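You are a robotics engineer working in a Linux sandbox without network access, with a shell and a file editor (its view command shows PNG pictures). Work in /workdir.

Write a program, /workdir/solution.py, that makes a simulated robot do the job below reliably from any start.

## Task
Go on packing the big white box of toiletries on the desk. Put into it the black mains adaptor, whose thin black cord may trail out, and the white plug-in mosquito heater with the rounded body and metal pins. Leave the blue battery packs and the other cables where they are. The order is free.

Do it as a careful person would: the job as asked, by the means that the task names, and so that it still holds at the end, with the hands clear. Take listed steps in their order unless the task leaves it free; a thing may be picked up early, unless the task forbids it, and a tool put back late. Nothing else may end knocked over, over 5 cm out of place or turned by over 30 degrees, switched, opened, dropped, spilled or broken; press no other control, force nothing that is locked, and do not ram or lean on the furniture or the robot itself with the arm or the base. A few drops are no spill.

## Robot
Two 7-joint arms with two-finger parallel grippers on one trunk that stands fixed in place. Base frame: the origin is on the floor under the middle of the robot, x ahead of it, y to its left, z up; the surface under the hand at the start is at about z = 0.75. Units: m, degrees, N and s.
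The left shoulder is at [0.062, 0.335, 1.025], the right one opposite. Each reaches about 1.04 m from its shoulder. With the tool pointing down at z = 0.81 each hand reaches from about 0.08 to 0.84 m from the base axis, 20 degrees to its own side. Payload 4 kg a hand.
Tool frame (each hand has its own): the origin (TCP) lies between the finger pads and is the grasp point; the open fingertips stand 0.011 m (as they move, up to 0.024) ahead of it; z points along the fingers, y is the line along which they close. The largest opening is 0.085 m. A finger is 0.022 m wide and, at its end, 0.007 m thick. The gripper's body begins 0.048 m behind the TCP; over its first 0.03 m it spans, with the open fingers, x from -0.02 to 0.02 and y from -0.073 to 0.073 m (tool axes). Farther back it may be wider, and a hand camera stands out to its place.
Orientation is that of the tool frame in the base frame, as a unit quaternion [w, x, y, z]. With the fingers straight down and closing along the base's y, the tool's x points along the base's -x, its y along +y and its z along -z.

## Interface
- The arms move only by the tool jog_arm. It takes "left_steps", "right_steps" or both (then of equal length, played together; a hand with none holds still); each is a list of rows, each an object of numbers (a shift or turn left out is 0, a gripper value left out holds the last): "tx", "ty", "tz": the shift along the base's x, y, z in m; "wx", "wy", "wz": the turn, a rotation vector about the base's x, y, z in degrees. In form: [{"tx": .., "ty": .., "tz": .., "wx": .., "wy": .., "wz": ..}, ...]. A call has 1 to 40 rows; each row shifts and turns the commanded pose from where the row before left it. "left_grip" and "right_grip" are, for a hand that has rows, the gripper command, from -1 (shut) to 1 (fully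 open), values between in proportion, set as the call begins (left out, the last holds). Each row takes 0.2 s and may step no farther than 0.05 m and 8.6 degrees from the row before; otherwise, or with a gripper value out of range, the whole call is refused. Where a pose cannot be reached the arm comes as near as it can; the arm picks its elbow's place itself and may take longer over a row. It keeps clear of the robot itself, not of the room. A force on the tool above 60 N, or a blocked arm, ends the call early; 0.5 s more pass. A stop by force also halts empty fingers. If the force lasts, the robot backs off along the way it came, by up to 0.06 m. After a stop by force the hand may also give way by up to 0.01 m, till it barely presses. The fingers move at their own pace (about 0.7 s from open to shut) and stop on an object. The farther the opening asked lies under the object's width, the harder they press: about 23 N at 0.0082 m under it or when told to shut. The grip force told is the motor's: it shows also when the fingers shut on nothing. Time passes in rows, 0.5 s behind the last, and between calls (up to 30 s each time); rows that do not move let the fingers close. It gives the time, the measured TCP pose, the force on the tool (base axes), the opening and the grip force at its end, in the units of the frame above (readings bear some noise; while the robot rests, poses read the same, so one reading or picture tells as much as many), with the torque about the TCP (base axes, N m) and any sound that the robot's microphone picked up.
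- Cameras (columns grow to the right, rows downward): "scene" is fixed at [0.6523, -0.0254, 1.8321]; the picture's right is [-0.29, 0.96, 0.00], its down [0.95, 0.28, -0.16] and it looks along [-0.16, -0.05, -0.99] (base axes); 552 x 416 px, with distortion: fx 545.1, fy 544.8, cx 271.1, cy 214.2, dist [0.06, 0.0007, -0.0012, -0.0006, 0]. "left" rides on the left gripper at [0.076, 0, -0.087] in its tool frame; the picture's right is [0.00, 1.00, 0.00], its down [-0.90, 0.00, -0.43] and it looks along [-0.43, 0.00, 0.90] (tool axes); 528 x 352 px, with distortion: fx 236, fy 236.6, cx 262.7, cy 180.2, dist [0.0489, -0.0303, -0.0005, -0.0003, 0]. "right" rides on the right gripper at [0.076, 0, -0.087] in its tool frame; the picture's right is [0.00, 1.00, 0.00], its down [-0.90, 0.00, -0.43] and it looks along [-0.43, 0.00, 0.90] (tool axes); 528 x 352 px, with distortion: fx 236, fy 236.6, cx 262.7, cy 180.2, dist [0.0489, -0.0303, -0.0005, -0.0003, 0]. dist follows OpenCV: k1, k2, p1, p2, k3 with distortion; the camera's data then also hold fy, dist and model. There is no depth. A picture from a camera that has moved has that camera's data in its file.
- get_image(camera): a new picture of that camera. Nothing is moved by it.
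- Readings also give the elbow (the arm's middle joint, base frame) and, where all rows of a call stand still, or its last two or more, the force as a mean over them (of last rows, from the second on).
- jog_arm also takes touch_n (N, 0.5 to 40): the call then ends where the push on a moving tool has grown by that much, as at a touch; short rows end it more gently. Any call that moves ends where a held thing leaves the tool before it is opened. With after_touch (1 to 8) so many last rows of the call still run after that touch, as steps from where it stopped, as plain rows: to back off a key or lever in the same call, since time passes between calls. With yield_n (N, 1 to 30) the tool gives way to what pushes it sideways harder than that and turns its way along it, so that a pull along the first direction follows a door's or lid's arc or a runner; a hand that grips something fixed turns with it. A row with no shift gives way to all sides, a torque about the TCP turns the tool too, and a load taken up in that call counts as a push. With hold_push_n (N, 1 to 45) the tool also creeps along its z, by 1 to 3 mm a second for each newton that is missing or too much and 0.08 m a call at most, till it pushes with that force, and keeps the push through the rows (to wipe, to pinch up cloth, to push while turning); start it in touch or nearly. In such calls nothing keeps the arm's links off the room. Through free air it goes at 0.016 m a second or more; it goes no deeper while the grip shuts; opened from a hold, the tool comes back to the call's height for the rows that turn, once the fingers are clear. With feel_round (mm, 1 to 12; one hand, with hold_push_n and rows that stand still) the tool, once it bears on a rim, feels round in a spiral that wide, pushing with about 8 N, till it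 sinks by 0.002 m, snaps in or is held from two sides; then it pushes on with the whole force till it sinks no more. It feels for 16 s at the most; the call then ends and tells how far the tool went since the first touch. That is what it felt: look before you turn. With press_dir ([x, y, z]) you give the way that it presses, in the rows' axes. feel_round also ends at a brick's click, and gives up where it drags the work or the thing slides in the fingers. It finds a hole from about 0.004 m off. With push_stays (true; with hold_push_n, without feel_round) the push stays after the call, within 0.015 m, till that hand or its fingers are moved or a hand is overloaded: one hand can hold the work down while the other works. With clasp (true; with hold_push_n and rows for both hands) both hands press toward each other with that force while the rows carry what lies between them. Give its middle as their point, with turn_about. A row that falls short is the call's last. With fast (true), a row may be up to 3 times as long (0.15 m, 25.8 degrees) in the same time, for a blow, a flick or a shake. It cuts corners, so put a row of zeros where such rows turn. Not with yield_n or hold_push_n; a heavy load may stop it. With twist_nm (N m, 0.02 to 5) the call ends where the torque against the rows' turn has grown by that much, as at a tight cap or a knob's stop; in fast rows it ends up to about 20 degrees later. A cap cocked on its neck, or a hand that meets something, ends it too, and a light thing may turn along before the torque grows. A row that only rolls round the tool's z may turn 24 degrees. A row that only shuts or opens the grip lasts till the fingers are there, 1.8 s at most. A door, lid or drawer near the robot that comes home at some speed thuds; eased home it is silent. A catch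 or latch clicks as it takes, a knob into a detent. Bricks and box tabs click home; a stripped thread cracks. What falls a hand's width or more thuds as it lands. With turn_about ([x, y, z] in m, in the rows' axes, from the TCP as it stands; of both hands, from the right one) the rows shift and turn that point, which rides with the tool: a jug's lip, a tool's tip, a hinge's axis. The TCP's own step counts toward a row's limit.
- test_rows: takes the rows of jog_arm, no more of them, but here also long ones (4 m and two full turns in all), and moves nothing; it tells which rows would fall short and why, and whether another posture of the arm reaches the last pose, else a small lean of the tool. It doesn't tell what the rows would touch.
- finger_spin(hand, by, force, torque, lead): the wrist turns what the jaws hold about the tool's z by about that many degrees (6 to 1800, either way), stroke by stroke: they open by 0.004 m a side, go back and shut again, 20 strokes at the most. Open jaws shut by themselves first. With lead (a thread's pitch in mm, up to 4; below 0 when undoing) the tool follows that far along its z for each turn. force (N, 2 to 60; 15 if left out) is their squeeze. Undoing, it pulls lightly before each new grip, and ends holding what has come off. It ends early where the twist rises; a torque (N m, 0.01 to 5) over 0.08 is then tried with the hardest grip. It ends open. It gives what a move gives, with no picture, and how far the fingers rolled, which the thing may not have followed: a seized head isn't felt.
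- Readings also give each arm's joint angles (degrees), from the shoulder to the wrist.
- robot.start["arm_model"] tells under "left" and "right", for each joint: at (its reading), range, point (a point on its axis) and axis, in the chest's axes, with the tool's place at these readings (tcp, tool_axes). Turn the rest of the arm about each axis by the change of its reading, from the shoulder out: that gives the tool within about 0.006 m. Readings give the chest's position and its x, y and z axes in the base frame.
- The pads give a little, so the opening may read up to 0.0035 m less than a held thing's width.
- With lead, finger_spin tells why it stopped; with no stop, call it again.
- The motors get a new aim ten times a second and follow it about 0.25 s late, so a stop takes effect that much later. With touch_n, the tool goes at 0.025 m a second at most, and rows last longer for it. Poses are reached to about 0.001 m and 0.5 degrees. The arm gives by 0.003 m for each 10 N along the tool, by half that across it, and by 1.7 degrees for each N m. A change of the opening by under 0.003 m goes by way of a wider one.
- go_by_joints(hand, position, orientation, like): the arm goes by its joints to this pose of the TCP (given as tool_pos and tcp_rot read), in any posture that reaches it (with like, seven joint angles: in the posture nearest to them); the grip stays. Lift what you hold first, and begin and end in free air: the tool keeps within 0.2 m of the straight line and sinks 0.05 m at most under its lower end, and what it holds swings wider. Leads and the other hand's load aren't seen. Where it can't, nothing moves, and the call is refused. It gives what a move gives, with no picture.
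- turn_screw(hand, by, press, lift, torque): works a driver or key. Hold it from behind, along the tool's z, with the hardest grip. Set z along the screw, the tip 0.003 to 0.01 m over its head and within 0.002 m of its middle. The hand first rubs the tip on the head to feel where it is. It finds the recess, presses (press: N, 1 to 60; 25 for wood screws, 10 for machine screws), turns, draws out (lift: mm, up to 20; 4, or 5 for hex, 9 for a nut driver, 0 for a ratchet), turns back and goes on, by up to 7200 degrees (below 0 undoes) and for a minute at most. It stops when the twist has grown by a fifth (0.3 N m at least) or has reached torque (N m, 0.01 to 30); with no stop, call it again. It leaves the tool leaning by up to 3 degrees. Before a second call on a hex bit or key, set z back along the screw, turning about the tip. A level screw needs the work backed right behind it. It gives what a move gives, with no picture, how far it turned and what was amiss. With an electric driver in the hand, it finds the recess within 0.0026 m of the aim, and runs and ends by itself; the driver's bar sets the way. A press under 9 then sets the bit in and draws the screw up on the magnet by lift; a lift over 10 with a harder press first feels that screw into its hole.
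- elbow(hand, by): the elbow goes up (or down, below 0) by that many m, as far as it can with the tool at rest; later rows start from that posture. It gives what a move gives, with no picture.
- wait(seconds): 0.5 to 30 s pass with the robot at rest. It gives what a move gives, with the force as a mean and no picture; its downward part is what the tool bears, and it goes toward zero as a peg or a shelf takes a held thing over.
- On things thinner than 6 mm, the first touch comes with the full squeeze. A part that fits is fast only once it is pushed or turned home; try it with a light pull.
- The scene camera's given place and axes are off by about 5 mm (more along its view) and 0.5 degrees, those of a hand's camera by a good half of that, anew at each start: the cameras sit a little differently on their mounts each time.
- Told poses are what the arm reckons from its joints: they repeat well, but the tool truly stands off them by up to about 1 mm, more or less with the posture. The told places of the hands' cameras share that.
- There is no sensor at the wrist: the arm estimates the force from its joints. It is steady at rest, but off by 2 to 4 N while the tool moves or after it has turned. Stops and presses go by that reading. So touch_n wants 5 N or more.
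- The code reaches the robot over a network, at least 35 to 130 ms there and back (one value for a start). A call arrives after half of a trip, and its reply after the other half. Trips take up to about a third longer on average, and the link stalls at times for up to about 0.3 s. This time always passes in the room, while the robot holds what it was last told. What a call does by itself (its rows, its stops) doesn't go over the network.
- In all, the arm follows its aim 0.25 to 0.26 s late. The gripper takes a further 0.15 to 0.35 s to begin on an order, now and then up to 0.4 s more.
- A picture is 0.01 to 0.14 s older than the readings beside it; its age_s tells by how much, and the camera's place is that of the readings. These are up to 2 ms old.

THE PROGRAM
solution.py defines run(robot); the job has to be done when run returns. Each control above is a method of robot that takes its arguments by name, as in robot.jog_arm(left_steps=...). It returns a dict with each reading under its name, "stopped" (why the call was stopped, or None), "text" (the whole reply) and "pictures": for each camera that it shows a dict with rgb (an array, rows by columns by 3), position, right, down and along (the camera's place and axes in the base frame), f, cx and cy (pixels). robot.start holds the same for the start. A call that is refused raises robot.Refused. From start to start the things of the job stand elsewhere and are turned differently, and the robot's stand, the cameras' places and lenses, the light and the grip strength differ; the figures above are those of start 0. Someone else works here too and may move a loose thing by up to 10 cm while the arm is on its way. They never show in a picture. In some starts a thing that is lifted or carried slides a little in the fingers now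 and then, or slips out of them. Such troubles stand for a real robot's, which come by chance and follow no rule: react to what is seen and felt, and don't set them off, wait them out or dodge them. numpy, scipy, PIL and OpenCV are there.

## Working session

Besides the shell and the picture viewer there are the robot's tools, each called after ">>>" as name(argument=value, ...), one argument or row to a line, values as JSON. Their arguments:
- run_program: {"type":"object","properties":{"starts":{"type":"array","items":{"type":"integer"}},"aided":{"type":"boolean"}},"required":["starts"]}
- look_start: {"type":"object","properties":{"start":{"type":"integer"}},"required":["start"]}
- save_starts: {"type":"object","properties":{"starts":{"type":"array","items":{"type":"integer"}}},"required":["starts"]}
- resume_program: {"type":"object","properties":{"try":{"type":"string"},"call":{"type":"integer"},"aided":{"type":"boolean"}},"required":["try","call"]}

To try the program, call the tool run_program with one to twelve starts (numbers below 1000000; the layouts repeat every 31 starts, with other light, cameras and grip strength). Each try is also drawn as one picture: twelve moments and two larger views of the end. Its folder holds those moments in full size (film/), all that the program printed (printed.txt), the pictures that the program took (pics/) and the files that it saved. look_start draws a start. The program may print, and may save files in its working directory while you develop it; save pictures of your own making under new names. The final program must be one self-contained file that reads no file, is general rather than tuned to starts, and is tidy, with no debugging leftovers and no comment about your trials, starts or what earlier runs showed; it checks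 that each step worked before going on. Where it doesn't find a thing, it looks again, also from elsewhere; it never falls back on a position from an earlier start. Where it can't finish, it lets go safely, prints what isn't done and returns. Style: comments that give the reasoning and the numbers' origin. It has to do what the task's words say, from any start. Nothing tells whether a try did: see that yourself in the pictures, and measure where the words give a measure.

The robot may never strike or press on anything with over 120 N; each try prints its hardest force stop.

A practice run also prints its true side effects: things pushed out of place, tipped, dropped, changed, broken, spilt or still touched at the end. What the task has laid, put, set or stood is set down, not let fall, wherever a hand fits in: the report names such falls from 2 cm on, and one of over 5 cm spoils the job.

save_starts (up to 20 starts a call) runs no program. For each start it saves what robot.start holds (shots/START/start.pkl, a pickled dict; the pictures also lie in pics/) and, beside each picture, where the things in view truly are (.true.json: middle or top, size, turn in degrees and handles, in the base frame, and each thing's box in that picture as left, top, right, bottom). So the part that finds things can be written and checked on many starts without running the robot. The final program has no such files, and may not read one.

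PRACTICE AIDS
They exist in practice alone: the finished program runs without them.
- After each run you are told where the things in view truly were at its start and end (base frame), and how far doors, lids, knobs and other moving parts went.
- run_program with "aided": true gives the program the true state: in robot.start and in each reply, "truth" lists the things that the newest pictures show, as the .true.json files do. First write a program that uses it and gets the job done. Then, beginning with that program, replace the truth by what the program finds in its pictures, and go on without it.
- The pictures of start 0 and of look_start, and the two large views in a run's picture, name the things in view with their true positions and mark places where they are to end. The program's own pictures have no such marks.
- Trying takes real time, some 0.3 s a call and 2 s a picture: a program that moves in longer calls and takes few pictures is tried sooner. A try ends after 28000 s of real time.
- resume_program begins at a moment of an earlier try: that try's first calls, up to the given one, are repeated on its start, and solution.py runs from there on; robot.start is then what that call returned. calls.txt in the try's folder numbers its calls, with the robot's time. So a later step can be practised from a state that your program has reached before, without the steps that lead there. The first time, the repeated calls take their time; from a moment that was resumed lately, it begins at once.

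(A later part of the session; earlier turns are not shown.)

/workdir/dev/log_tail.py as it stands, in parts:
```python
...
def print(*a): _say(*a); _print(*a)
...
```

>>> run_program(
  starts=[30,720519,671388,535598,655560,980567,603805,40361,799734,334924,217747,113701],
)

```text
start 30: the simulator could not run this start; take another

start 720519: the program ran to its end; ended at 119 s after 68 calls; force stops 0; side effects: none; picture: runs/029_start720519/film.png
truly, at the start (base frame, m): black mains adaptor middle [0.564, -0.144, 0.765], turned -92.0 degrees; big white box middle [0.781, -0.028, 0.812], turned 73.0 degrees; white plug-in mosquito heater middle [0.58, 0.158, 0.764], turned -90.0 degrees; black cord of the mains adaptor middle [0.474, -0.147, 0.756]; cap of the toner bottle middle [0.709, 0.078, 0.765], turned -105.0 degrees
truly, at the end (base frame, m): black mains adaptor middle [0.793, -0.099, 0.788], turned -107.0 degrees; big white box middle [0.781, -0.028, 0.812], turned 73.0 degrees; white plug-in mosquito heater middle [0.825, 0.031, 0.777], turned -140.0 degrees
The mosquito heater lies in the box.
The mains adaptor lies in the box.

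start 671388: the program ran to its end; ended at 129 s after 76 calls; force stops 0; side effects: none; picture: runs/029_start671388/film.png
truly, at the start (base frame, m): black mains adaptor middle [0.514, -0.144, 0.765], turned -92.0 degrees; big white box middle [0.706, -0.042, 0.812], turned 91.0 degrees; white plug-in mosquito heater middle [0.53, 0.158, 0.764], turned -90.0 degrees; black cord of the mains adaptor middle [0.424, -0.147, 0.756]; white carton of cotton buds middle [0.633, -0.143, 0.765], turned 91.0 degrees; white carton of thread middle [0.641, -0.177, 0.762], turned 91.0 degrees; barrel plug of the mains adaptor middle [0.512, -0.353, 0.754], turned -169.0 degrees; small yellow pack of plasters middle [0.608, -0.041, 0.759], turned 89.0 degrees; cap of the toner bottle middle [0.606, 0.038, 0.765], turned -89.0 degrees; brown bottle of hair oil middle [0.632, 0.003, 0.765], turned 90.0 degrees; white tube of shampoo middle [0.664, -0.076, 0.76], turned 90.0 degrees; brown bottle of toner middle [0.638, 0.038, 0.765], turned -89.0 degrees; white usb charger middle [0.719, -0.14, 0.766], turned 180.0 degrees; slim white toothbrush carton middle [0.705, -0.108, 0.762], turned 91.0 degrees; cap of the hair oil bottle middle [0.664, 0.004, 0.765], turned 90.0 degrees; flat white carton of floss middle [0.714, -0.176, 0.758], turned 91.0 degrees
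truly, at the end (base frame, m): black mains adaptor middle [0.769, -0.116, 0.787], turned -88.0 degrees; big white box middle [0.706, -0.042, 0.812], turned 91.0 degrees; white plug-in mosquito heater middle [0.706, -0.143, 0.792], turned -179.0 degrees; barrel plug of the mains adaptor middle [0.58, -0.118, 0.81], turned 28.0 degrees; white carton of thread middle [0.641, -0.177, 0.762], turned 91.0 degrees; thick white supply flex middle [0.664, 0.662, 0.738]
The mosquito heater lies in the box.
The mains adaptor lies in the box.

start 535598: the program ran to its end; ended at 131 s after 69 calls; force stops 0; side effects: none; picture: runs/029_start535598/film.png
truly, at the start (base frame, m): black mains adaptor middle [0.564, -0.144, 0.765], turned -92.0 degrees; big white box middle [0.753, 0.053, 0.812], turned -91.0 degrees; white plug-in mosquito heater middle [0.58, 0.158, 0.764], turned -90.0 degrees; black cord of the mains adaptor middle [0.474, -0.147, 0.756]; barrel plug of the mains adaptor middle [0.562, -0.353, 0.754], turned -169.0 degrees; cap of the body lotion tube middle [0.655, -0.031, 0.767], turned -89.0 degrees
truly, at the end (base frame, m): black mains adaptor middle [0.782, 0.115, 0.79], turned -81.0 degrees; big white box middle [0.753, 0.053, 0.812], turned -91.0 degrees; white plug-in mosquito heater middle [0.733, -0.01, 0.773], turned 89.0 degrees; black cord of the mains adaptor middle [0.673, 0.12, 0.822]; white carton of cotton pads middle [0.683, 0.188, 0.762], turned -91.0 degrees
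The mosquito heater lies in the box.
The mains adaptor lies in the box.

start 655560: the program ran to its end; ended at 110 s after 60 calls; force stops 0; side effects: none; picture: runs/029_start655560/film.png
truly, at the start (base frame, m): black mains adaptor middle [0.514, -0.094, 0.765], turned -92.0 degrees; big white box middle [0.745, 0.076, 0.812], turned -86.0 degrees; white plug-in mosquito heater middle [0.53, 0.208, 0.764], turned -90.0 degrees; black cord of the mains adaptor middle [0.424, -0.097, 0.756]; barrel plug of the mains adaptor middle [0.512, -0.303, 0.754], turned -169.0 degrees; cap of the body lotion tube middle [0.655, -0.015, 0.767], turned -85.0 degrees; white tube of body lotion middle [0.707, -0.01, 0.76], turned -85.0 degrees; broad white shoe cloth carton middle [0.756, -0.047, 0.762], turned -86.0 degrees
truly, at the end (base frame, m): black mains adaptor middle [0.725, 0.158, 0.794], turned -174.0 degrees; big white box middle [0.745, 0.076, 0.812], turned -86.0 degrees; white plug-in mosquito heater middle [0.752, -0.006, 0.776], turned 94.0 degrees; white carton of cotton pads middle [0.664, 0.204, 0.762], turned -86.0 degrees
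The mosquito heater lies in the box.
The mains adaptor lies in the box.

start 980567: the program ran to its end; ended at 125 s after 69 calls; force stops 0; side effects: none; picture: runs/029_start980567/film.png
truly, at the start (base frame, m): black mains adaptor middle [0.514, -0.094, 0.765], turned -92.0 degrees; big white box middle [0.714, 0.233, 0.812], turned -88.0 degrees; white plug-in mosquito heater middle [0.53, 0.208, 0.764], turned -90.0 degrees; black cord of the mains adaptor middle [0.424, -0.097, 0.756]; barrel plug of the mains adaptor middle [0.512, -0.303, 0.754], turned -169.0 degrees; cap of the body lotion tube middle [0.62, 0.146, 0.767], turned -87.0 degrees
truly, at the end (base frame, m): black mains adaptor middle [0.734, 0.318, 0.794], turned 0.0 degrees; big white box middle [0.714, 0.233, 0.812], turned -88.0 degrees; white plug-in mosquito heater middle [0.713, 0.185, 0.767], turned -20.0 degrees; black cord of the mains adaptor middle [0.631, 0.293, 0.823]; white carton of cotton pads middle [0.639, 0.364, 0.762], turned -88.0 degrees; barrel plug of the mains adaptor middle [0.587, 0.222, 0.794], turned 102.0 degrees; flat white carton of floss middle [0.704, 0.366, 0.758], turned -88.0 degrees; white usb charger middle [0.7, 0.33, 0.766], turned -11.0 degrees; slim white toothbrush carton middle [0.714, 0.299, 0.762], turned -88.0 degrees; cap of the shampoo tube middle [0.698, 0.266, 0.767], turned -89.0 degrees; white carton of thread middle [0.776, 0.369, 0.762], turned -88.0 degrees; white carton of cotton buds middle [0.785, 0.335, 0.765], turned -88.0 degrees; black comb middle [0.704, 0.243, 0.755], turned -92.0 degrees; white tube of shampoo middle [0.755, 0.268, 0.76], turned -89.0 degrees
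The mosquito heater lies in the box.
The mains adaptor lies in the box.

start 603805: the program ran to its end; ended at 177 s after 105 calls; force stops 0; side effects: none; picture: runs/029_start603805/film.png
truly, at the start (base frame, m): black mains adaptor middle [0.514, -0.094, 0.765], turned -92.0 degrees; big white box middle [0.724, -0.06, 0.812], turned -97.0 degrees; white plug-in mosquito heater middle [0.53, 0.208, 0.764], turned -90.0 degrees; black cord of the mains adaptor middle [0.424, -0.097, 0.756]; cap of the body lotion tube middle [0.618, -0.132, 0.767], turned -96.0 degrees; barrel plug of the mains adaptor middle [0.512, -0.303, 0.754], turned -169.0 degrees; white tube of body lotion middle [0.671, -0.138, 0.76], turned -96.0 degrees; white carton of cotton pads middle [0.668, 0.081, 0.762], turned -96.0 degrees; broad white shoe cloth carton middle [0.712, -0.182, 0.762], turned -97.0 degrees
truly, at the end (base frame, m): black mains adaptor middle [0.773, -0.033, 0.788], turned -62.0 degrees; big white box middle [0.724, -0.06, 0.812], turned -97.0 degrees; white plug-in mosquito heater middle [0.691, -0.098, 0.767], turned -153.0 degrees
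The mosquito heater lies in the box.
The mains adaptor lies in the box.

start 40361: the simulator could not run this start; take another

start 799734: the program ran to its end; ended at 108 s after 61 calls; force stops 0; side effects: none; picture: runs/029_start799734/film.png
truly, at the start (base frame, m): black mains adaptor middle [0.514, -0.144, 0.765], turned -92.0 degrees; big white box middle [0.768, 0.021, 0.812], turned -88.0 degrees; white plug-in mosquito heater middle [0.53, 0.158, 0.764], turned -90.0 degrees; black cord of the mains adaptor middle [0.424, -0.147, 0.756]
truly, at the end (base frame, m): black mains adaptor middle [0.808, 0.07, 0.788], turned 43.0 degrees; big white box middle [0.768, 0.021, 0.812], turned -88.0 degrees; white plug-in mosquito heater middle [0.79, -0.059, 0.785], turned 175.0 degrees; thick white supply flex middle [0.664, 0.662, 0.738]
The mosquito heater lies in the box.
The mains adaptor lies in the box.

start 334924: the program ran to its end; ended at 149 s after 89 calls; force stops 0; side effects: none; picture: runs/029_start334924/film.png
truly, at the start (base frame, m): black mains adaptor middle [0.514, -0.144, 0.765], turned -92.0 degrees; big white box middle [0.723, -0.124, 0.812], turned 80.0 degrees; white plug-in mosquito heater middle [0.53, 0.158, 0.764], turned -90.0 degrees; black cord of the mains adaptor middle [0.424, -0.147, 0.756]; barrel plug of the mains adaptor middle [0.512, -0.353, 0.754], turned -169.0 degrees; cap of the toner bottle middle [0.643, -0.026, 0.766], turned -114.0 degrees; white carton of cotton buds middle [0.632, -0.211, 0.765], turned 80.0 degrees
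truly, at the end (base frame, m): black mains adaptor middle [0.713, -0.192, 0.789], turned -91.0 degrees; big white box middle [0.693, -0.117, 0.812], turned 87.0 degrees; white plug-in mosquito heater middle [0.737, -0.109, 0.772], turned -120.0 degrees; barrel plug of the mains adaptor middle [0.575, -0.279, 0.754], turned 96.0 degrees; white carton of thread middle [0.618, -0.247, 0.762], turned 87.0 degrees; black cord of the mains adaptor middle [0.596, -0.181, 0.796]; white carton of cotton buds middle [0.609, -0.219, 0.765], turned 87.0 degrees; flat white carton of floss middle [0.691, -0.25, 0.758], turned 87.0 degrees; white usb charger middle [0.697, -0.223, 0.766], turned -161.0 degrees; thick white supply flex middle [0.664, 0.662, 0.738]; white carton of cotton pads middle [0.756, -0.252, 0.762], turned 86.0 degrees; slim white toothbrush carton middle [0.687, -0.193, 0.762], turned 87.0 degrees
The mosquito heater lies in the box.
The mains adaptor lies in the box.

start 217747: the program ran to its end; ended at 121 s after 65 calls; force stops 0; side effects: none; picture: runs/029_start217747/film.png
truly, at the start (base frame, m): black mains adaptor middle [0.514, -0.094, 0.765], turned -92.0 degrees; big white box middle [0.745, 0.076, 0.812], turned -86.0 degrees; white plug-in mosquito heater middle [0.53, 0.208, 0.764], turned -90.0 degrees; white carton of cotton pads middle [0.664, 0.204, 0.762], turned -86.0 degrees; black cord of the mains adaptor middle [0.424, -0.097, 0.756]; flat white carton of floss middle [0.729, 0.209, 0.758], turned -86.0 degrees; white usb charger middle [0.727, 0.173, 0.766], turned 3.0 degrees
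truly, at the end (base frame, m): black mains adaptor middle [0.734, 0.034, 0.775], turned 88.0 degrees; big white box middle [0.745, 0.076, 0.812], turned -86.0 degrees; white plug-in mosquito heater middle [0.72, 0.151, 0.789], turned -107.0 degrees; white carton of cotton pads middle [0.664, 0.204, 0.762], turned -86.0 degrees
The mosquito heater lies in the box.
The mains adaptor lies in the box.

start 113701: the program ran to its end; ended at 111 s after 59 calls; force stops 0; side effects: none; picture: runs/029_start113701/film.png
truly, at the start (base frame, m): black mains adaptor middle [0.514, -0.144, 0.765], turned -92.0 degrees; big white box middle [0.712, -0.047, 0.812], turned 84.0 degrees; white plug-in mosquito heater middle [0.53, 0.158, 0.764], turned -90.0 degrees; black cord of the mains adaptor middle [0.424, -0.147, 0.756]; white carton of cotton buds middle [0.628, -0.139, 0.765], turned 84.0 degrees; white carton of thread middle [0.632, -0.173, 0.762], turned 84.0 degrees; small yellow pack of plasters middle [0.615, -0.034, 0.759], turned 82.0 degrees; barrel plug of the mains adaptor middle [0.512, -0.353, 0.754], turned -169.0 degrees; white tube of shampoo middle [0.666, -0.076, 0.76], turned 84.0 degrees; brown bottle of hair oil middle [0.644, 0.006, 0.766], turned 83.0 degrees
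truly, at the end (base frame, m): black mains adaptor middle [0.667, -0.141, 0.793], turned 175.0 degrees; big white box middle [0.712, -0.047, 0.812], turned 84.0 degrees; white plug-in mosquito heater middle [0.745, -0.108, 0.786], turned 89.0 degrees; white carton of thread middle [0.632, -0.173, 0.762], turned 84.0 degrees; thick white supply flex middle [0.664, 0.662, 0.738]
The mosquito heater lies in the box.
The mains adaptor lies in the box.
```

```bash
cd /workdir && cat > dev/inbox.py <<'E'
import numpy as np
rows={720519:((.793,-.099,.788),(.825,.031,.777),(.781,-.028,73),(.781,-.028,73)),
671388:((.769,-.116,.787),(.706,-.143,.792),(.706,-.042,91),(.706,-.042,91)),
535598:((.782,.115,.79),(.733,-.01,.773),(.753,.053,-91),(.753,.053,-91)),
655560:((.725,.158,.794),(.752,-.006,.776),(.745,.076,-86),(.745,.076,-86)),
980567:((.734,.318,.794),(.713,.185,.767),(.714,.233,-88),(.714,.233,-88)),
603805:((.773,-.033,.788),(.691,-.098,.767),(.724,-.06,-97),(.724,-.06,-97)),
799734:((.808,.07,.788),(.79,-.059,.785),(.768,.021,-88),(.768,.021,-88)),
334924:((.713,-.192,.789),(.737,-.109,.772),(.693,-.117,87),(.723,-.124,80)),
217747:((.734,.034,.775),(.72,.151,.789),(.745,.076,-86),(.745,.076,-86)),
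113701:((.667,-.141,.793),(.745,-.108,.786),(.712,-.047,84),(.712,-.047,84))}
for n,(a,h,b,b0) in rows.items():
    c,s=np.cos(np.radians(b[2])),np.sin(np.radians(b[2])); o=f'{n}'
    for name,p in (('adaptor',a),('heater',h)):
        d=np.array(p[:2])-b[:2]; l=np.abs([d@[c,s],d@[-s,c]])
        o+=f' | {name}: {1000*(np.array([.1485,.111])-l).min():.0f} mm inside wall, {1000*(.875-p[2]):.0f} under rim'
    print(o,f'| box moved {1000*np.hypot(b[0]-b0[0],b[1]-b0[1]):.0f} mm {b[2]-b0[2]} deg')
E
python3 dev/inbox.py; cat > dev/finals.py <<'E'
import sys,glob,cv2,numpy as np
ims=[]
for r in sys.argv[1:]:
    f=sorted(glob.glob(r+'/film/*.png'))
    if not f: continue
    im=cv2.resize(cv2.imread(f[-1]),(552,416)); im=np.clip(im*1.25,0,255).astype(np.uint8)
    cv2.putText(im,r.split('start')[-1],(5,20),0,0.7,(0,0,255),2); ims.append(im)
while len(ims)%4: ims.append(ims[0]*0)
cv2.imwrite('dev/a.png',np.vstack([np.hstack(ims[i:i+4]) for i in range(0,len(ims),4)]))
E
python3 dev/finals.py runs/029_*
```

```text
720519 | adaptor: 79 mm inside wall, 87 under rim | heater: 79 mm inside wall, 98 under rim | box moved 0 mm 0 deg
671388 | adaptor: 49 mm inside wall, 88 under rim | heater: 48 mm inside wall, 83 under rim | box moved 0 mm 0 deg
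535598 | adaptor: 83 mm inside wall, 85 under rim | heater: 85 mm inside wall, 102 under rim | box moved 0 mm 0 deg
655560 | adaptor: 65 mm inside wall, 81 under rim | heater: 66 mm inside wall, 99 under rim | box moved 0 mm 0 deg
980567 | adaptor: 64 mm inside wall, 81 under rim | heater: 101 mm inside wall, 108 under rim | box moved 0 mm 0 deg
603805 | adaptor: 66 mm inside wall, 87 under rim | heater: 83 mm inside wall, 108 under rim | box moved 0 mm 0 deg
799734 | adaptor: 69 mm inside wall, 87 under rim | heater: 68 mm inside wall, 90 under rim | box moved 0 mm 0 deg
334924 | adaptor: 75 mm inside wall, 86 under rim | heater: 67 mm inside wall, 103 under rim | box moved 31 mm 7 deg
217747 | adaptor: 97 mm inside wall, 100 under rim | heater: 72 mm inside wall, 86 under rim | box moved 0 mm 0 deg
113701 | adaptor: 50 mm inside wall, 82 under rim | heater: 72 mm inside wall, 89 under rim | box moved 0 mm 0 deg
```

View /workdir/dev/a.png

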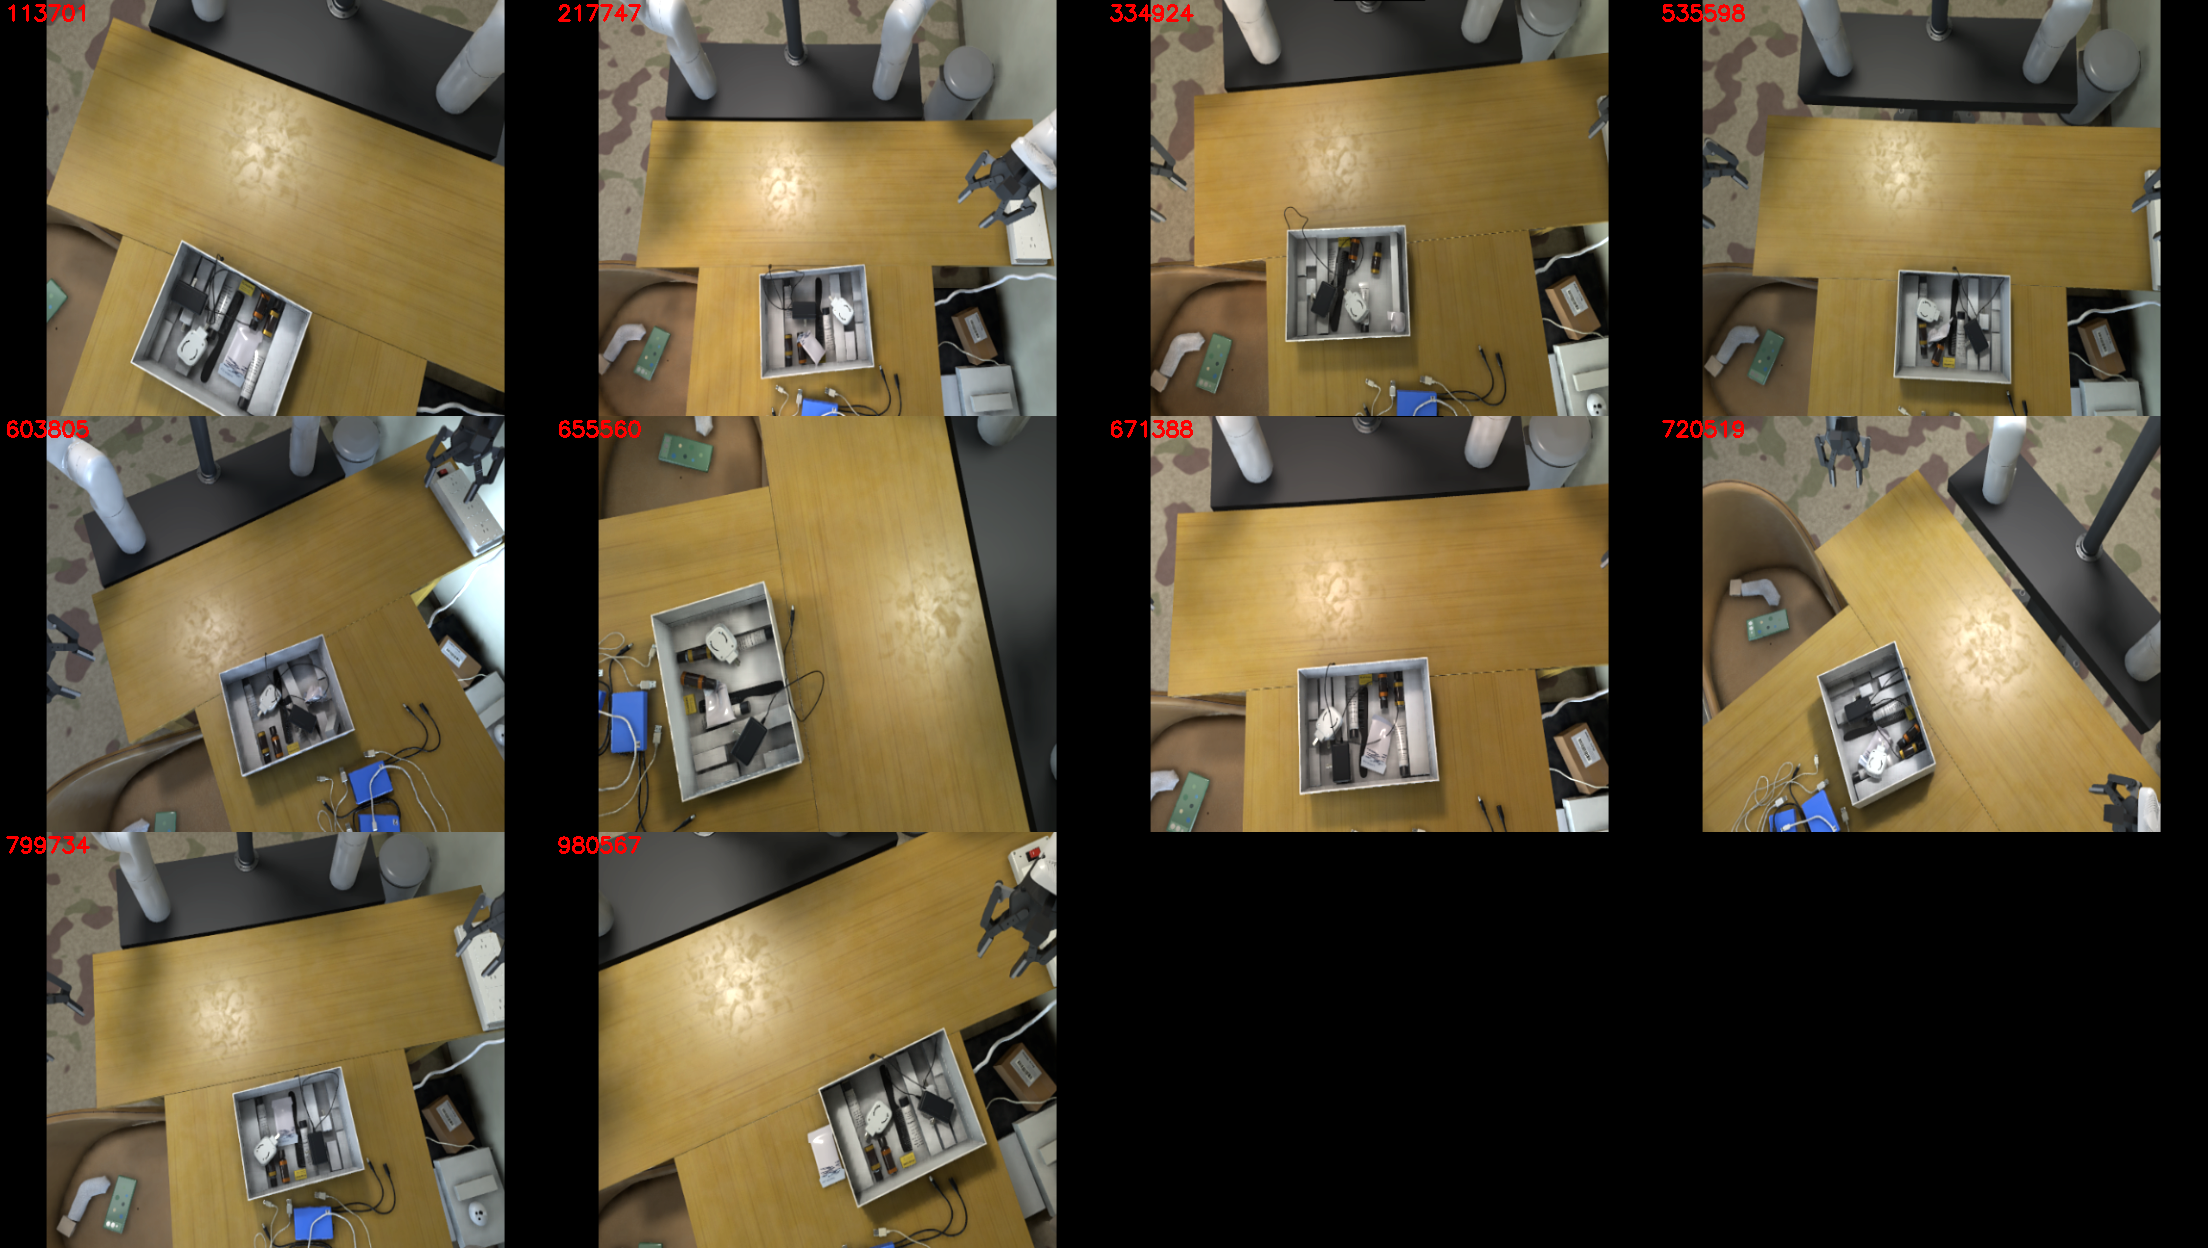

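```bash
cd /workdir && python3 - <<'E'
import glob,cv2,numpy as np
ims=[]
for f in sorted(glob.glob('runs/029_start980567/film/*.png')):
    im=cv2.imread(f); h,w=im.shape[:2]; im=cv2.resize(im,(552,416))[170:400,200:470]; im=cv2.resize(np.clip(im*1.3,0,255).astype(np.uint8),None,fx=1.5,fy=1.5)
    cv2.putText(im,f.split('/')[-1],(5,20),0,0.6,(0,0,255),2); ims.append(im)
cv2.imwrite('dev/a.png',np.vstack([np.hstack(ims[i:i+4]) for i in range(0,12,4)]))
E
```

```text
(no output)
```

View /workdir/dev/a.png

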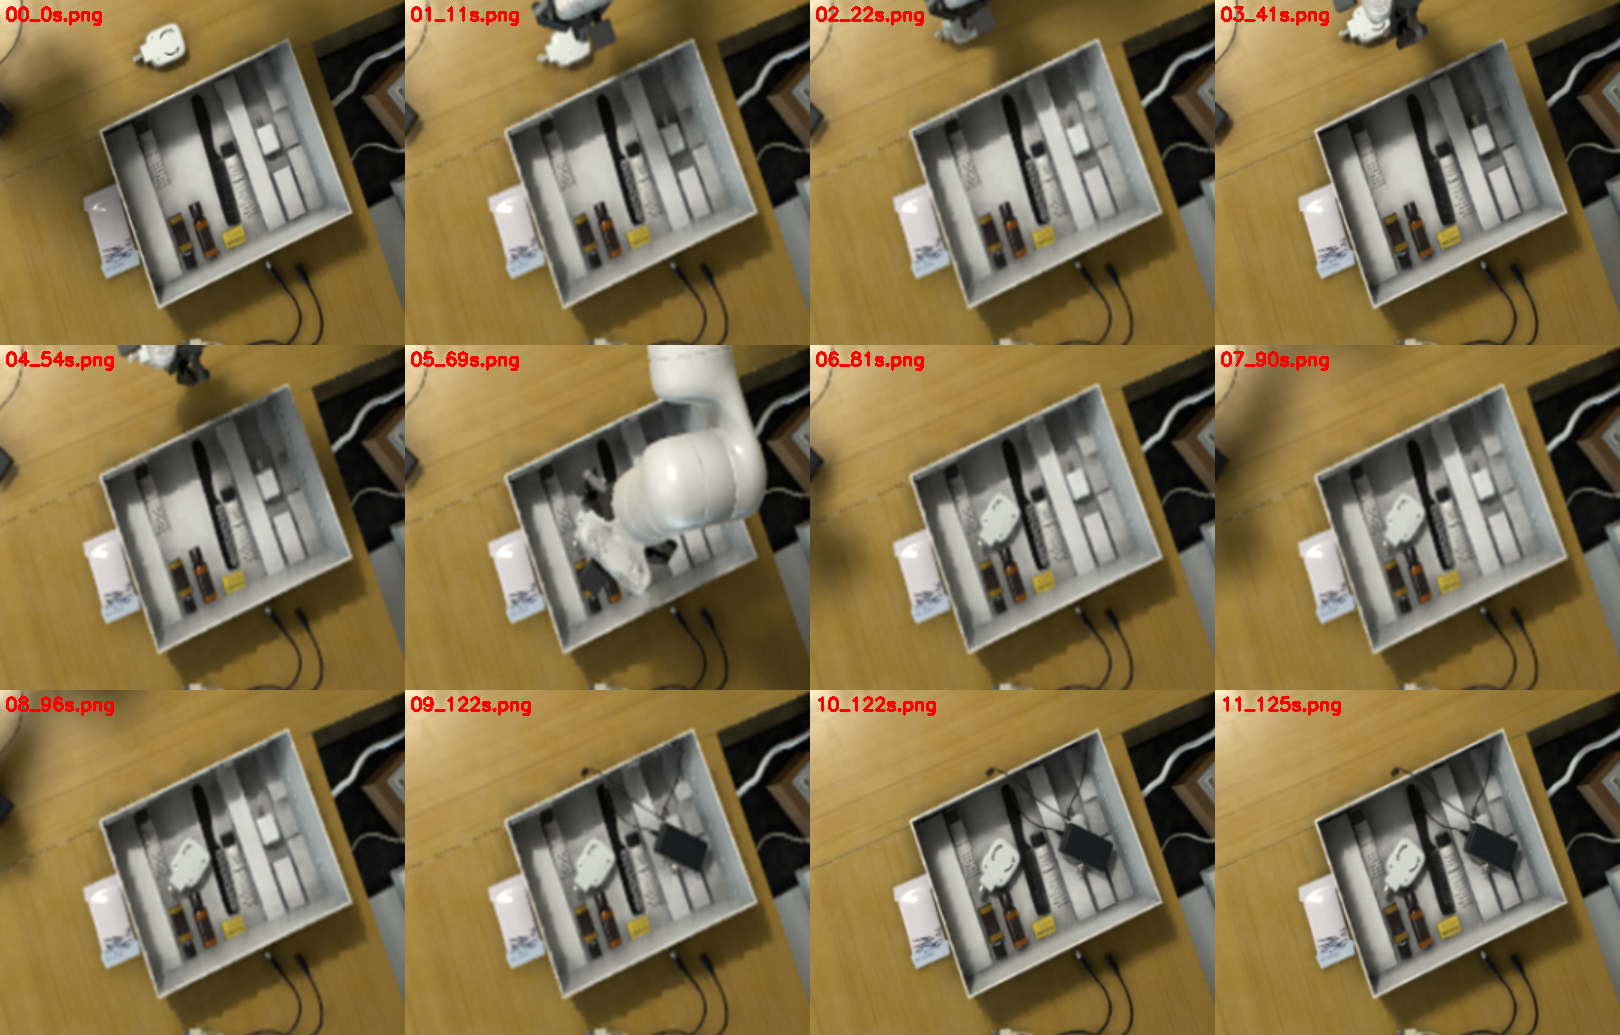

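```bash
cd /workdir && python3 - <<'E'
import glob,cv2,numpy as np
rows=[]
for n,(y,x) in (('603805',(195,200)),('334924',(195,110))):
    fs=sorted(glob.glob(f'runs/029_start{n}/film/*.png')); ims=[]
    for f in fs:
        im=cv2.imread(f); im=cv2.resize(im,(552,416))[y:y+180,x:x+180]; im=cv2.resize(np.clip(im*1.35,0,255).astype(np.uint8),None,fx=1.8,fy=1.8,interpolation=cv2.INTER_CUBIC)
        cv2.putText(im,n+' '+f.split('/')[-1][3:-4],(5,20),0,0.6,(0,0,255),2); ims.append(im)
    rows+=[np.hstack(ims[:6]),np.hstack(ims[6:12])]
cv2.imwrite('dev/a.png',np.vstack(rows))
E
cat runs/029_start603805/printed.txt runs/029_start334924/printed.txt
```

```text
The mosquito heater lies in the box.
The mains adaptor lies in the box.
The mosquito heater lies in the box.
The mains adaptor lies in the box.
```

View /workdir/dev/a.png

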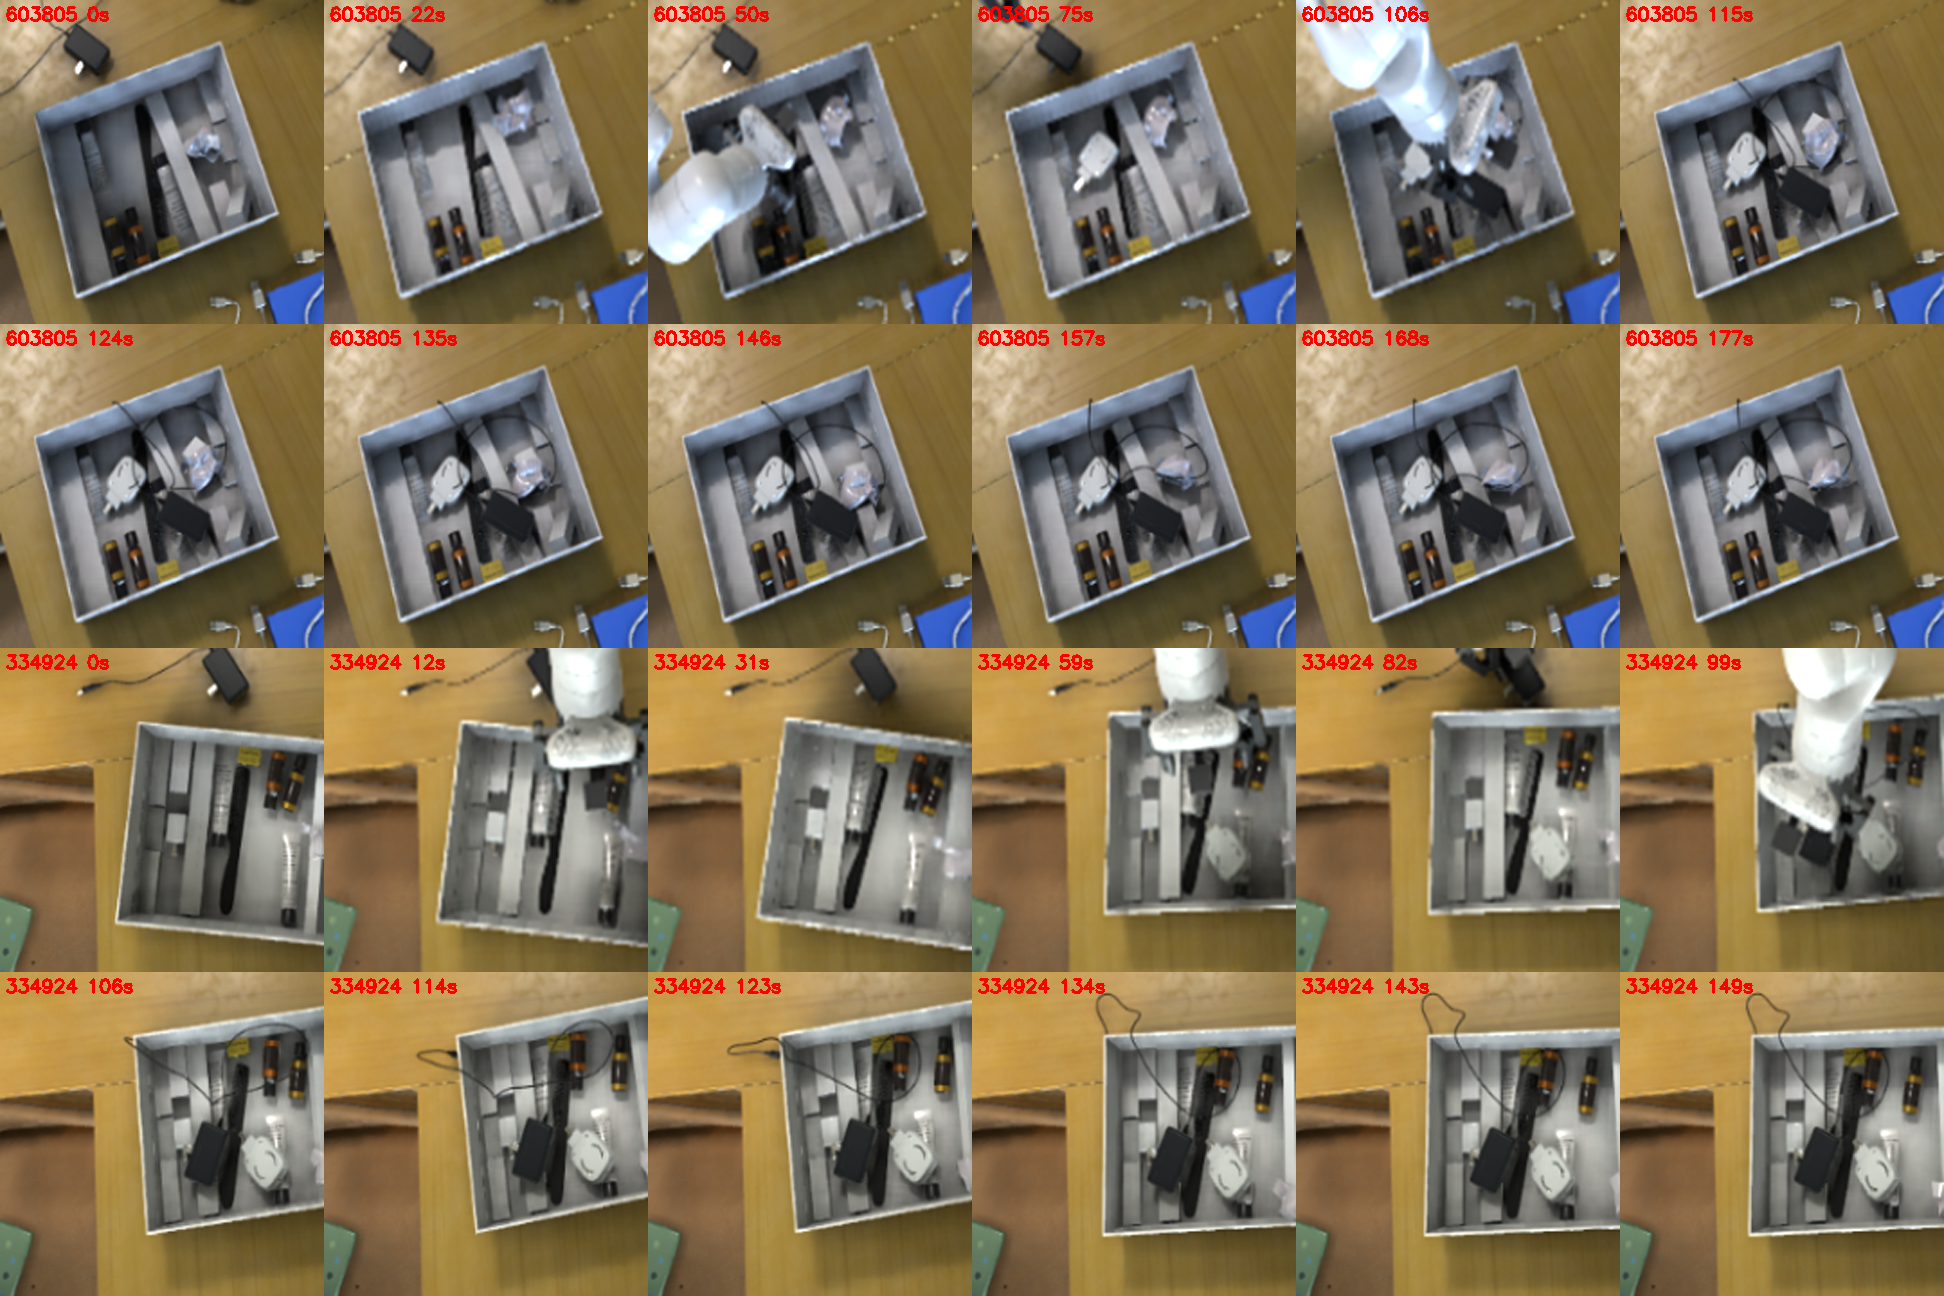

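```bash
cd /workdir && md5sum solution.py && python3 - <<'E'
import random
r=random.SystemRandom(); L=[1,4,7,9,10,12,13,15,16,20,22,26,29]; r.shuffle(L)
print([31*r.randrange(400,32000)+l for l in L], L)
E
```

```text
64d0a80a29752a41d0a18743df768003  solution.py
[598552, 925186, 260753, 21685, 696019, 634844, 110466, 289445, 29780, 701049, 521390, 374211, 528404] [4, 22, 12, 16, 7, 26, 13, 29, 20, 15, 1, 10, 9]
```

>>> run_program(
  starts=[598552,925186,260753,21685,696019,634844,110466,289445,29780,701049,521390,374211],
)

```text
start 598552: the program ran to its end; ended at 106 s after 59 calls; force stops 0; side effects: none; picture: runs/030_start598552/film.png
truly, at the start (base frame, m): black mains adaptor middle [0.514, -0.094, 0.765], turned -92.0 degrees; big white box middle [0.713, 0.007, 0.812], turned 88.0 degrees; white plug-in mosquito heater middle [0.53, 0.208, 0.764], turned -90.0 degrees; black cord of the mains adaptor middle [0.424, -0.097, 0.756]; white carton of cotton buds middle [0.635, -0.091, 0.765], turned 88.0 degrees; white carton of thread middle [0.642, -0.125, 0.762], turned 88.0 degrees; small yellow pack of plasters middle [0.616, 0.013, 0.759], turned 86.0 degrees; barrel plug of the mains adaptor middle [0.512, -0.303, 0.754], turned -169.0 degrees; white tube of shampoo middle [0.67, -0.025, 0.76], turned 88.0 degrees; brown bottle of hair oil middle [0.642, 0.056, 0.765], turned 88.0 degrees; cap of the toner bottle middle [0.617, 0.091, 0.765], turned -92.0 degrees
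truly, at the end (base frame, m): black mains adaptor middle [0.741, -0.054, 0.789], turned -104.0 degrees; big white box middle [0.713, 0.007, 0.812], turned 88.0 degrees; white plug-in mosquito heater middle [0.716, 0.09, 0.779], turned -94.0 degrees
The mosquito heater lies in the box.
The mains adaptor lies in the box.

start 925186: the program ran to its end; ended at 220 s after 149 calls; force stops 0; side effects: adaptor does not stay where it was left; picture: runs/030_start925186/film.png
truly, at the start (base frame, m): black mains adaptor middle [0.514, -0.144, 0.765], turned -92.0 degrees; big white box middle [0.737, 0.014, 0.812], turned 92.0 degrees; white plug-in mosquito heater middle [0.53, 0.158, 0.764], turned -90.0 degrees; black cord of the mains adaptor middle [0.424, -0.147, 0.756]
truly, at the end (base frame, m): black mains adaptor middle [0.804, 0.019, 0.77], turned 2.0 degrees; big white box middle [0.737, 0.014, 0.812], turned 92.0 degrees; white plug-in mosquito heater middle [0.772, 0.081, 0.776], turned -101.0 degrees; thick white supply flex middle [0.664, 0.662, 0.738]
The mosquito heater lies in the box.
The mains adaptor lies in the box.
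Not done: things in the box are still shifting.

start 260753: the program ran to its end; ended at 230 s after 148 calls; force stops 0; side effects: none; picture: runs/030_start260753/film.png
truly, at the start (base frame, m): black mains adaptor middle [0.564, -0.144, 0.765], turned -92.0 degrees; big white box middle [0.798, 0.04, 0.812], turned 91.0 degrees; white plug-in mosquito heater middle [0.58, 0.158, 0.764], turned -90.0 degrees; black cord of the mains adaptor middle [0.474, -0.147, 0.756]
truly, at the end (base frame, m): black mains adaptor middle [0.813, 0.119, 0.779], turned -98.0 degrees; big white box middle [0.796, 0.063, 0.817], turned 95.0 degrees; white plug-in mosquito heater middle [0.78, -0.061, 0.798], turned -123.0 degrees
truly, parts that move: red switch of the socket block turns from -12 (shut) to 12 (open) degrees: -12 at the start, -12 to -12 on the way, -12 at the end
The mosquito heater lies in the box.
The mains adaptor lies in the box.
Not done: things in the box are still shifting.

start 21685: the simulator could not run this start; take another

start 696019: the program ran to its end; ended at 108 s after 61 calls; force stops 0; side effects: none; picture: runs/030_start696019/film.png
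truly, at the start (base frame, m): black mains adaptor middle [0.514, -0.144, 0.765], turned -92.0 degrees; big white box middle [0.765, 0.047, 0.812], turned -94.0 degrees; white plug-in mosquito heater middle [0.53, 0.158, 0.764], turned -90.0 degrees; black cord of the mains adaptor middle [0.424, -0.147, 0.756]; barrel plug of the mains adaptor middle [0.512, -0.353, 0.754], turned -169.0 degrees; white carton of cotton pads middle [0.703, 0.185, 0.762], turned -94.0 degrees; cap of the body lotion tube middle [0.663, -0.031, 0.767], turned -93.0 degrees
truly, at the end (base frame, m): black mains adaptor middle [0.812, 0.093, 0.788], turned 76.0 degrees; big white box middle [0.765, 0.047, 0.812], turned -94.0 degrees; white plug-in mosquito heater middle [0.779, -0.042, 0.785], turned 171.0 degrees; thick white supply flex middle [0.664, 0.662, 0.738]; black cord of the mains adaptor middle [0.699, 0.126, 0.822]
The mosquito heater lies in the box.
The mains adaptor lies in the box.

start 634844: the program ran to its end; ended at 225 s after 149 calls; force stops 0; side effects: none; picture: runs/030_start634844/film.png
truly, at the start (base frame, m): black mains adaptor middle [0.514, -0.144, 0.765], turned -92.0 degrees; big white box middle [0.748, 0.0, 0.812], turned 96.0 degrees; white plug-in mosquito heater middle [0.53, 0.158, 0.764], turned -90.0 degrees; black cord of the mains adaptor middle [0.424, -0.147, 0.756]; cap of the toner bottle middle [0.64, 0.07, 0.765], turned -84.0 degrees; barrel plug of the mains adaptor middle [0.512, -0.353, 0.754], turned -169.0 degrees; white carton of cotton buds middle [0.685, -0.108, 0.765], turned 96.0 degrees
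truly, at the end (base frame, m): black mains adaptor middle [0.731, 0.002, 0.775], turned -11.0 degrees; big white box middle [0.748, 0.0, 0.812], turned 96.0 degrees; white plug-in mosquito heater middle [0.749, -0.058, 0.788], turned -86.0 degrees; barrel plug of the mains adaptor middle [0.625, -0.097, 0.828], turned 155.0 degrees
The mosquito heater lies in the box.
The mains adaptor lies in the box.
Not done: things in the box are still shifting.

start 110466: the program ran to its end; ended at 98 s after 60 calls; force stops 0; side effects: none; picture: runs/030_start110466/film.png
truly, at the start (base frame, m): black mains adaptor middle [0.564, -0.144, 0.765], turned -92.0 degrees; big white box middle [0.772, 0.002, 0.812], turned 78.0 degrees; white plug-in mosquito heater middle [0.58, 0.158, 0.764], turned -90.0 degrees
truly, at the end (base frame, m): black mains adaptor middle [0.809, -0.078, 0.787], turned 71.0 degrees; big white box middle [0.772, 0.002, 0.812], turned 78.0 degrees; white plug-in mosquito heater middle [0.823, 0.068, 0.778], turned -128.0 degrees; red switch of the socket block middle [0.38, 0.705, 0.778], turned to -12.0 degrees (shut -12.0, open 12.0)
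truly, parts that move: red switch of the socket block turns from -12 (shut) to 12 (open) degrees: -12 at the start, -12 to -12 on the way, -12 at the end
The mosquito heater lies in the box.
The mains adaptor lies in the box.

start 289445: the program ran to its end; ended at 139 s after 90 calls; force stops 0; side effects: none; picture: runs/030_start289445/film.png
truly, at the start (base frame, m): black mains adaptor middle [0.564, -0.194, 0.765], turned -92.0 degrees; big white box middle [0.789, -0.123, 0.812], turned -79.0 degrees; white plug-in mosquito heater middle [0.58, 0.108, 0.764], turned -90.0 degrees; black cord of the mains adaptor middle [0.474, -0.197, 0.756]
truly, at the end (base frame, m): black mains adaptor middle [0.794, -0.186, 0.796], turned 4.0 degrees; big white box middle [0.789, -0.123, 0.812], turned -79.0 degrees; white plug-in mosquito heater middle [0.773, -0.174, 0.767], turned -36.0 degrees; barrel plug of the mains adaptor middle [0.634, -0.289, 0.754], turned 157.0 degrees; black cord of the mains adaptor middle [0.638, -0.201, 0.783]; cap of the body lotion tube middle [0.71, -0.227, 0.767], turned -77.0 degrees; thick white supply flex middle [0.714, 0.612, 0.738]
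The mosquito heater lies in the box.
The mains adaptor lies in the box.

start 29780: the program ran to its end; ended at 107 s after 64 calls; force stops 0; side effects: none; picture: runs/030_start29780/film.png
truly, at the start (base frame, m): black mains adaptor middle [0.564, -0.194, 0.765], turned -92.0 degrees; big white box middle [0.772, -0.012, 0.812], turned -93.0 degrees; white plug-in mosquito heater middle [0.58, 0.108, 0.764], turned -90.0 degrees; black cord of the mains adaptor middle [0.474, -0.197, 0.756]
truly, at the end (base frame, m): black mains adaptor middle [0.718, -0.009, 0.772], turned -91.0 degrees; big white box middle [0.772, -0.012, 0.812], turned -93.0 degrees; white plug-in mosquito heater middle [0.814, 0.043, 0.784], turned -93.0 degrees; thick white supply flex middle [0.714, 0.612, 0.738]
The mosquito heater lies in the box.
The mains adaptor lies in the box.

start 701049: the program ran to its end; ended at 105 s after 59 calls; force stops 0; side effects: none; picture: runs/030_start701049/film.png
truly, at the start (base frame, m): black mains adaptor middle [0.564, -0.144, 0.765], turned -92.0 degrees; big white box middle [0.762, 0.027, 0.812], turned 86.0 degrees; white plug-in mosquito heater middle [0.58, 0.158, 0.764], turned -90.0 degrees; black cord of the mains adaptor middle [0.474, -0.147, 0.756]; cap of the toner bottle middle [0.669, 0.115, 0.765], turned -94.0 degrees
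truly, at the end (base frame, m): black mains adaptor middle [0.824, 0.108, 0.79], turned 119.0 degrees; big white box middle [0.762, 0.027, 0.812], turned 86.0 degrees; white plug-in mosquito heater middle [0.811, -0.065, 0.785], turned -107.0 degrees
truly, parts that move: red switch of the socket block turns from -12 (shut) to 12 (open) degrees: -12 at the start, -12 to -12 on the way, -12 at the end
The mosquito heater lies in the box.
The mains adaptor lies in the box.

start 521390: the program ran to its end; ended at 107 s after 62 calls; force stops 0; side effects: none; picture: runs/030_start521390/film.png
truly, at the start (base frame, m): black mains adaptor middle [0.564, -0.144, 0.765], turned -92.0 degrees; big white box middle [0.785, 0.029, 0.812], turned -75.0 degrees; white plug-in mosquito heater middle [0.58, 0.158, 0.764], turned -90.0 degrees; black cord of the mains adaptor middle [0.474, -0.147, 0.756]; barrel plug of the mains adaptor middle [0.562, -0.353, 0.754], turned -169.0 degrees; white carton of cotton pads middle [0.682, 0.14, 0.762], turned -75.0 degrees; cap of the body lotion tube middle [0.713, -0.077, 0.767], turned -74.0 degrees
truly, at the end (base frame, m): black mains adaptor middle [0.796, 0.082, 0.787], turned -67.0 degrees; big white box middle [0.785, 0.029, 0.812], turned -75.0 degrees; white plug-in mosquito heater middle [0.873, -0.053, 0.787], turned -75.0 degrees
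The mosquito heater lies in the box.
The mains adaptor lies in the box.

start 374211: the program ran to its end; ended at 134 s after 69 calls; force stops 0; side effects: none; picture: runs/030_start374211/film.png
truly, at the start (base frame, m): black mains adaptor middle [0.514, -0.144, 0.765], turned -92.0 degrees; big white box middle [0.724, 0.034, 0.812], turned -85.0 degrees; white plug-in mosquito heater middle [0.53, 0.158, 0.764], turned -90.0 degrees; black cord of the mains adaptor middle [0.424, -0.147, 0.756]
truly, at the end (base frame, m): black mains adaptor middle [0.749, 0.117, 0.794], turned 2.0 degrees; big white box middle [0.724, 0.034, 0.812], turned -85.0 degrees; white plug-in mosquito heater middle [0.704, -0.06, 0.781], turned 95.0 degrees; thick white supply flex middle [0.664, 0.662, 0.738]; black cord of the mains adaptor middle [0.637, 0.1, 0.824]; white carton of cotton pads middle [0.642, 0.161, 0.762], turned -85.0 degrees
The mosquito heater lies in the box.
The mains adaptor lies in the box.
```

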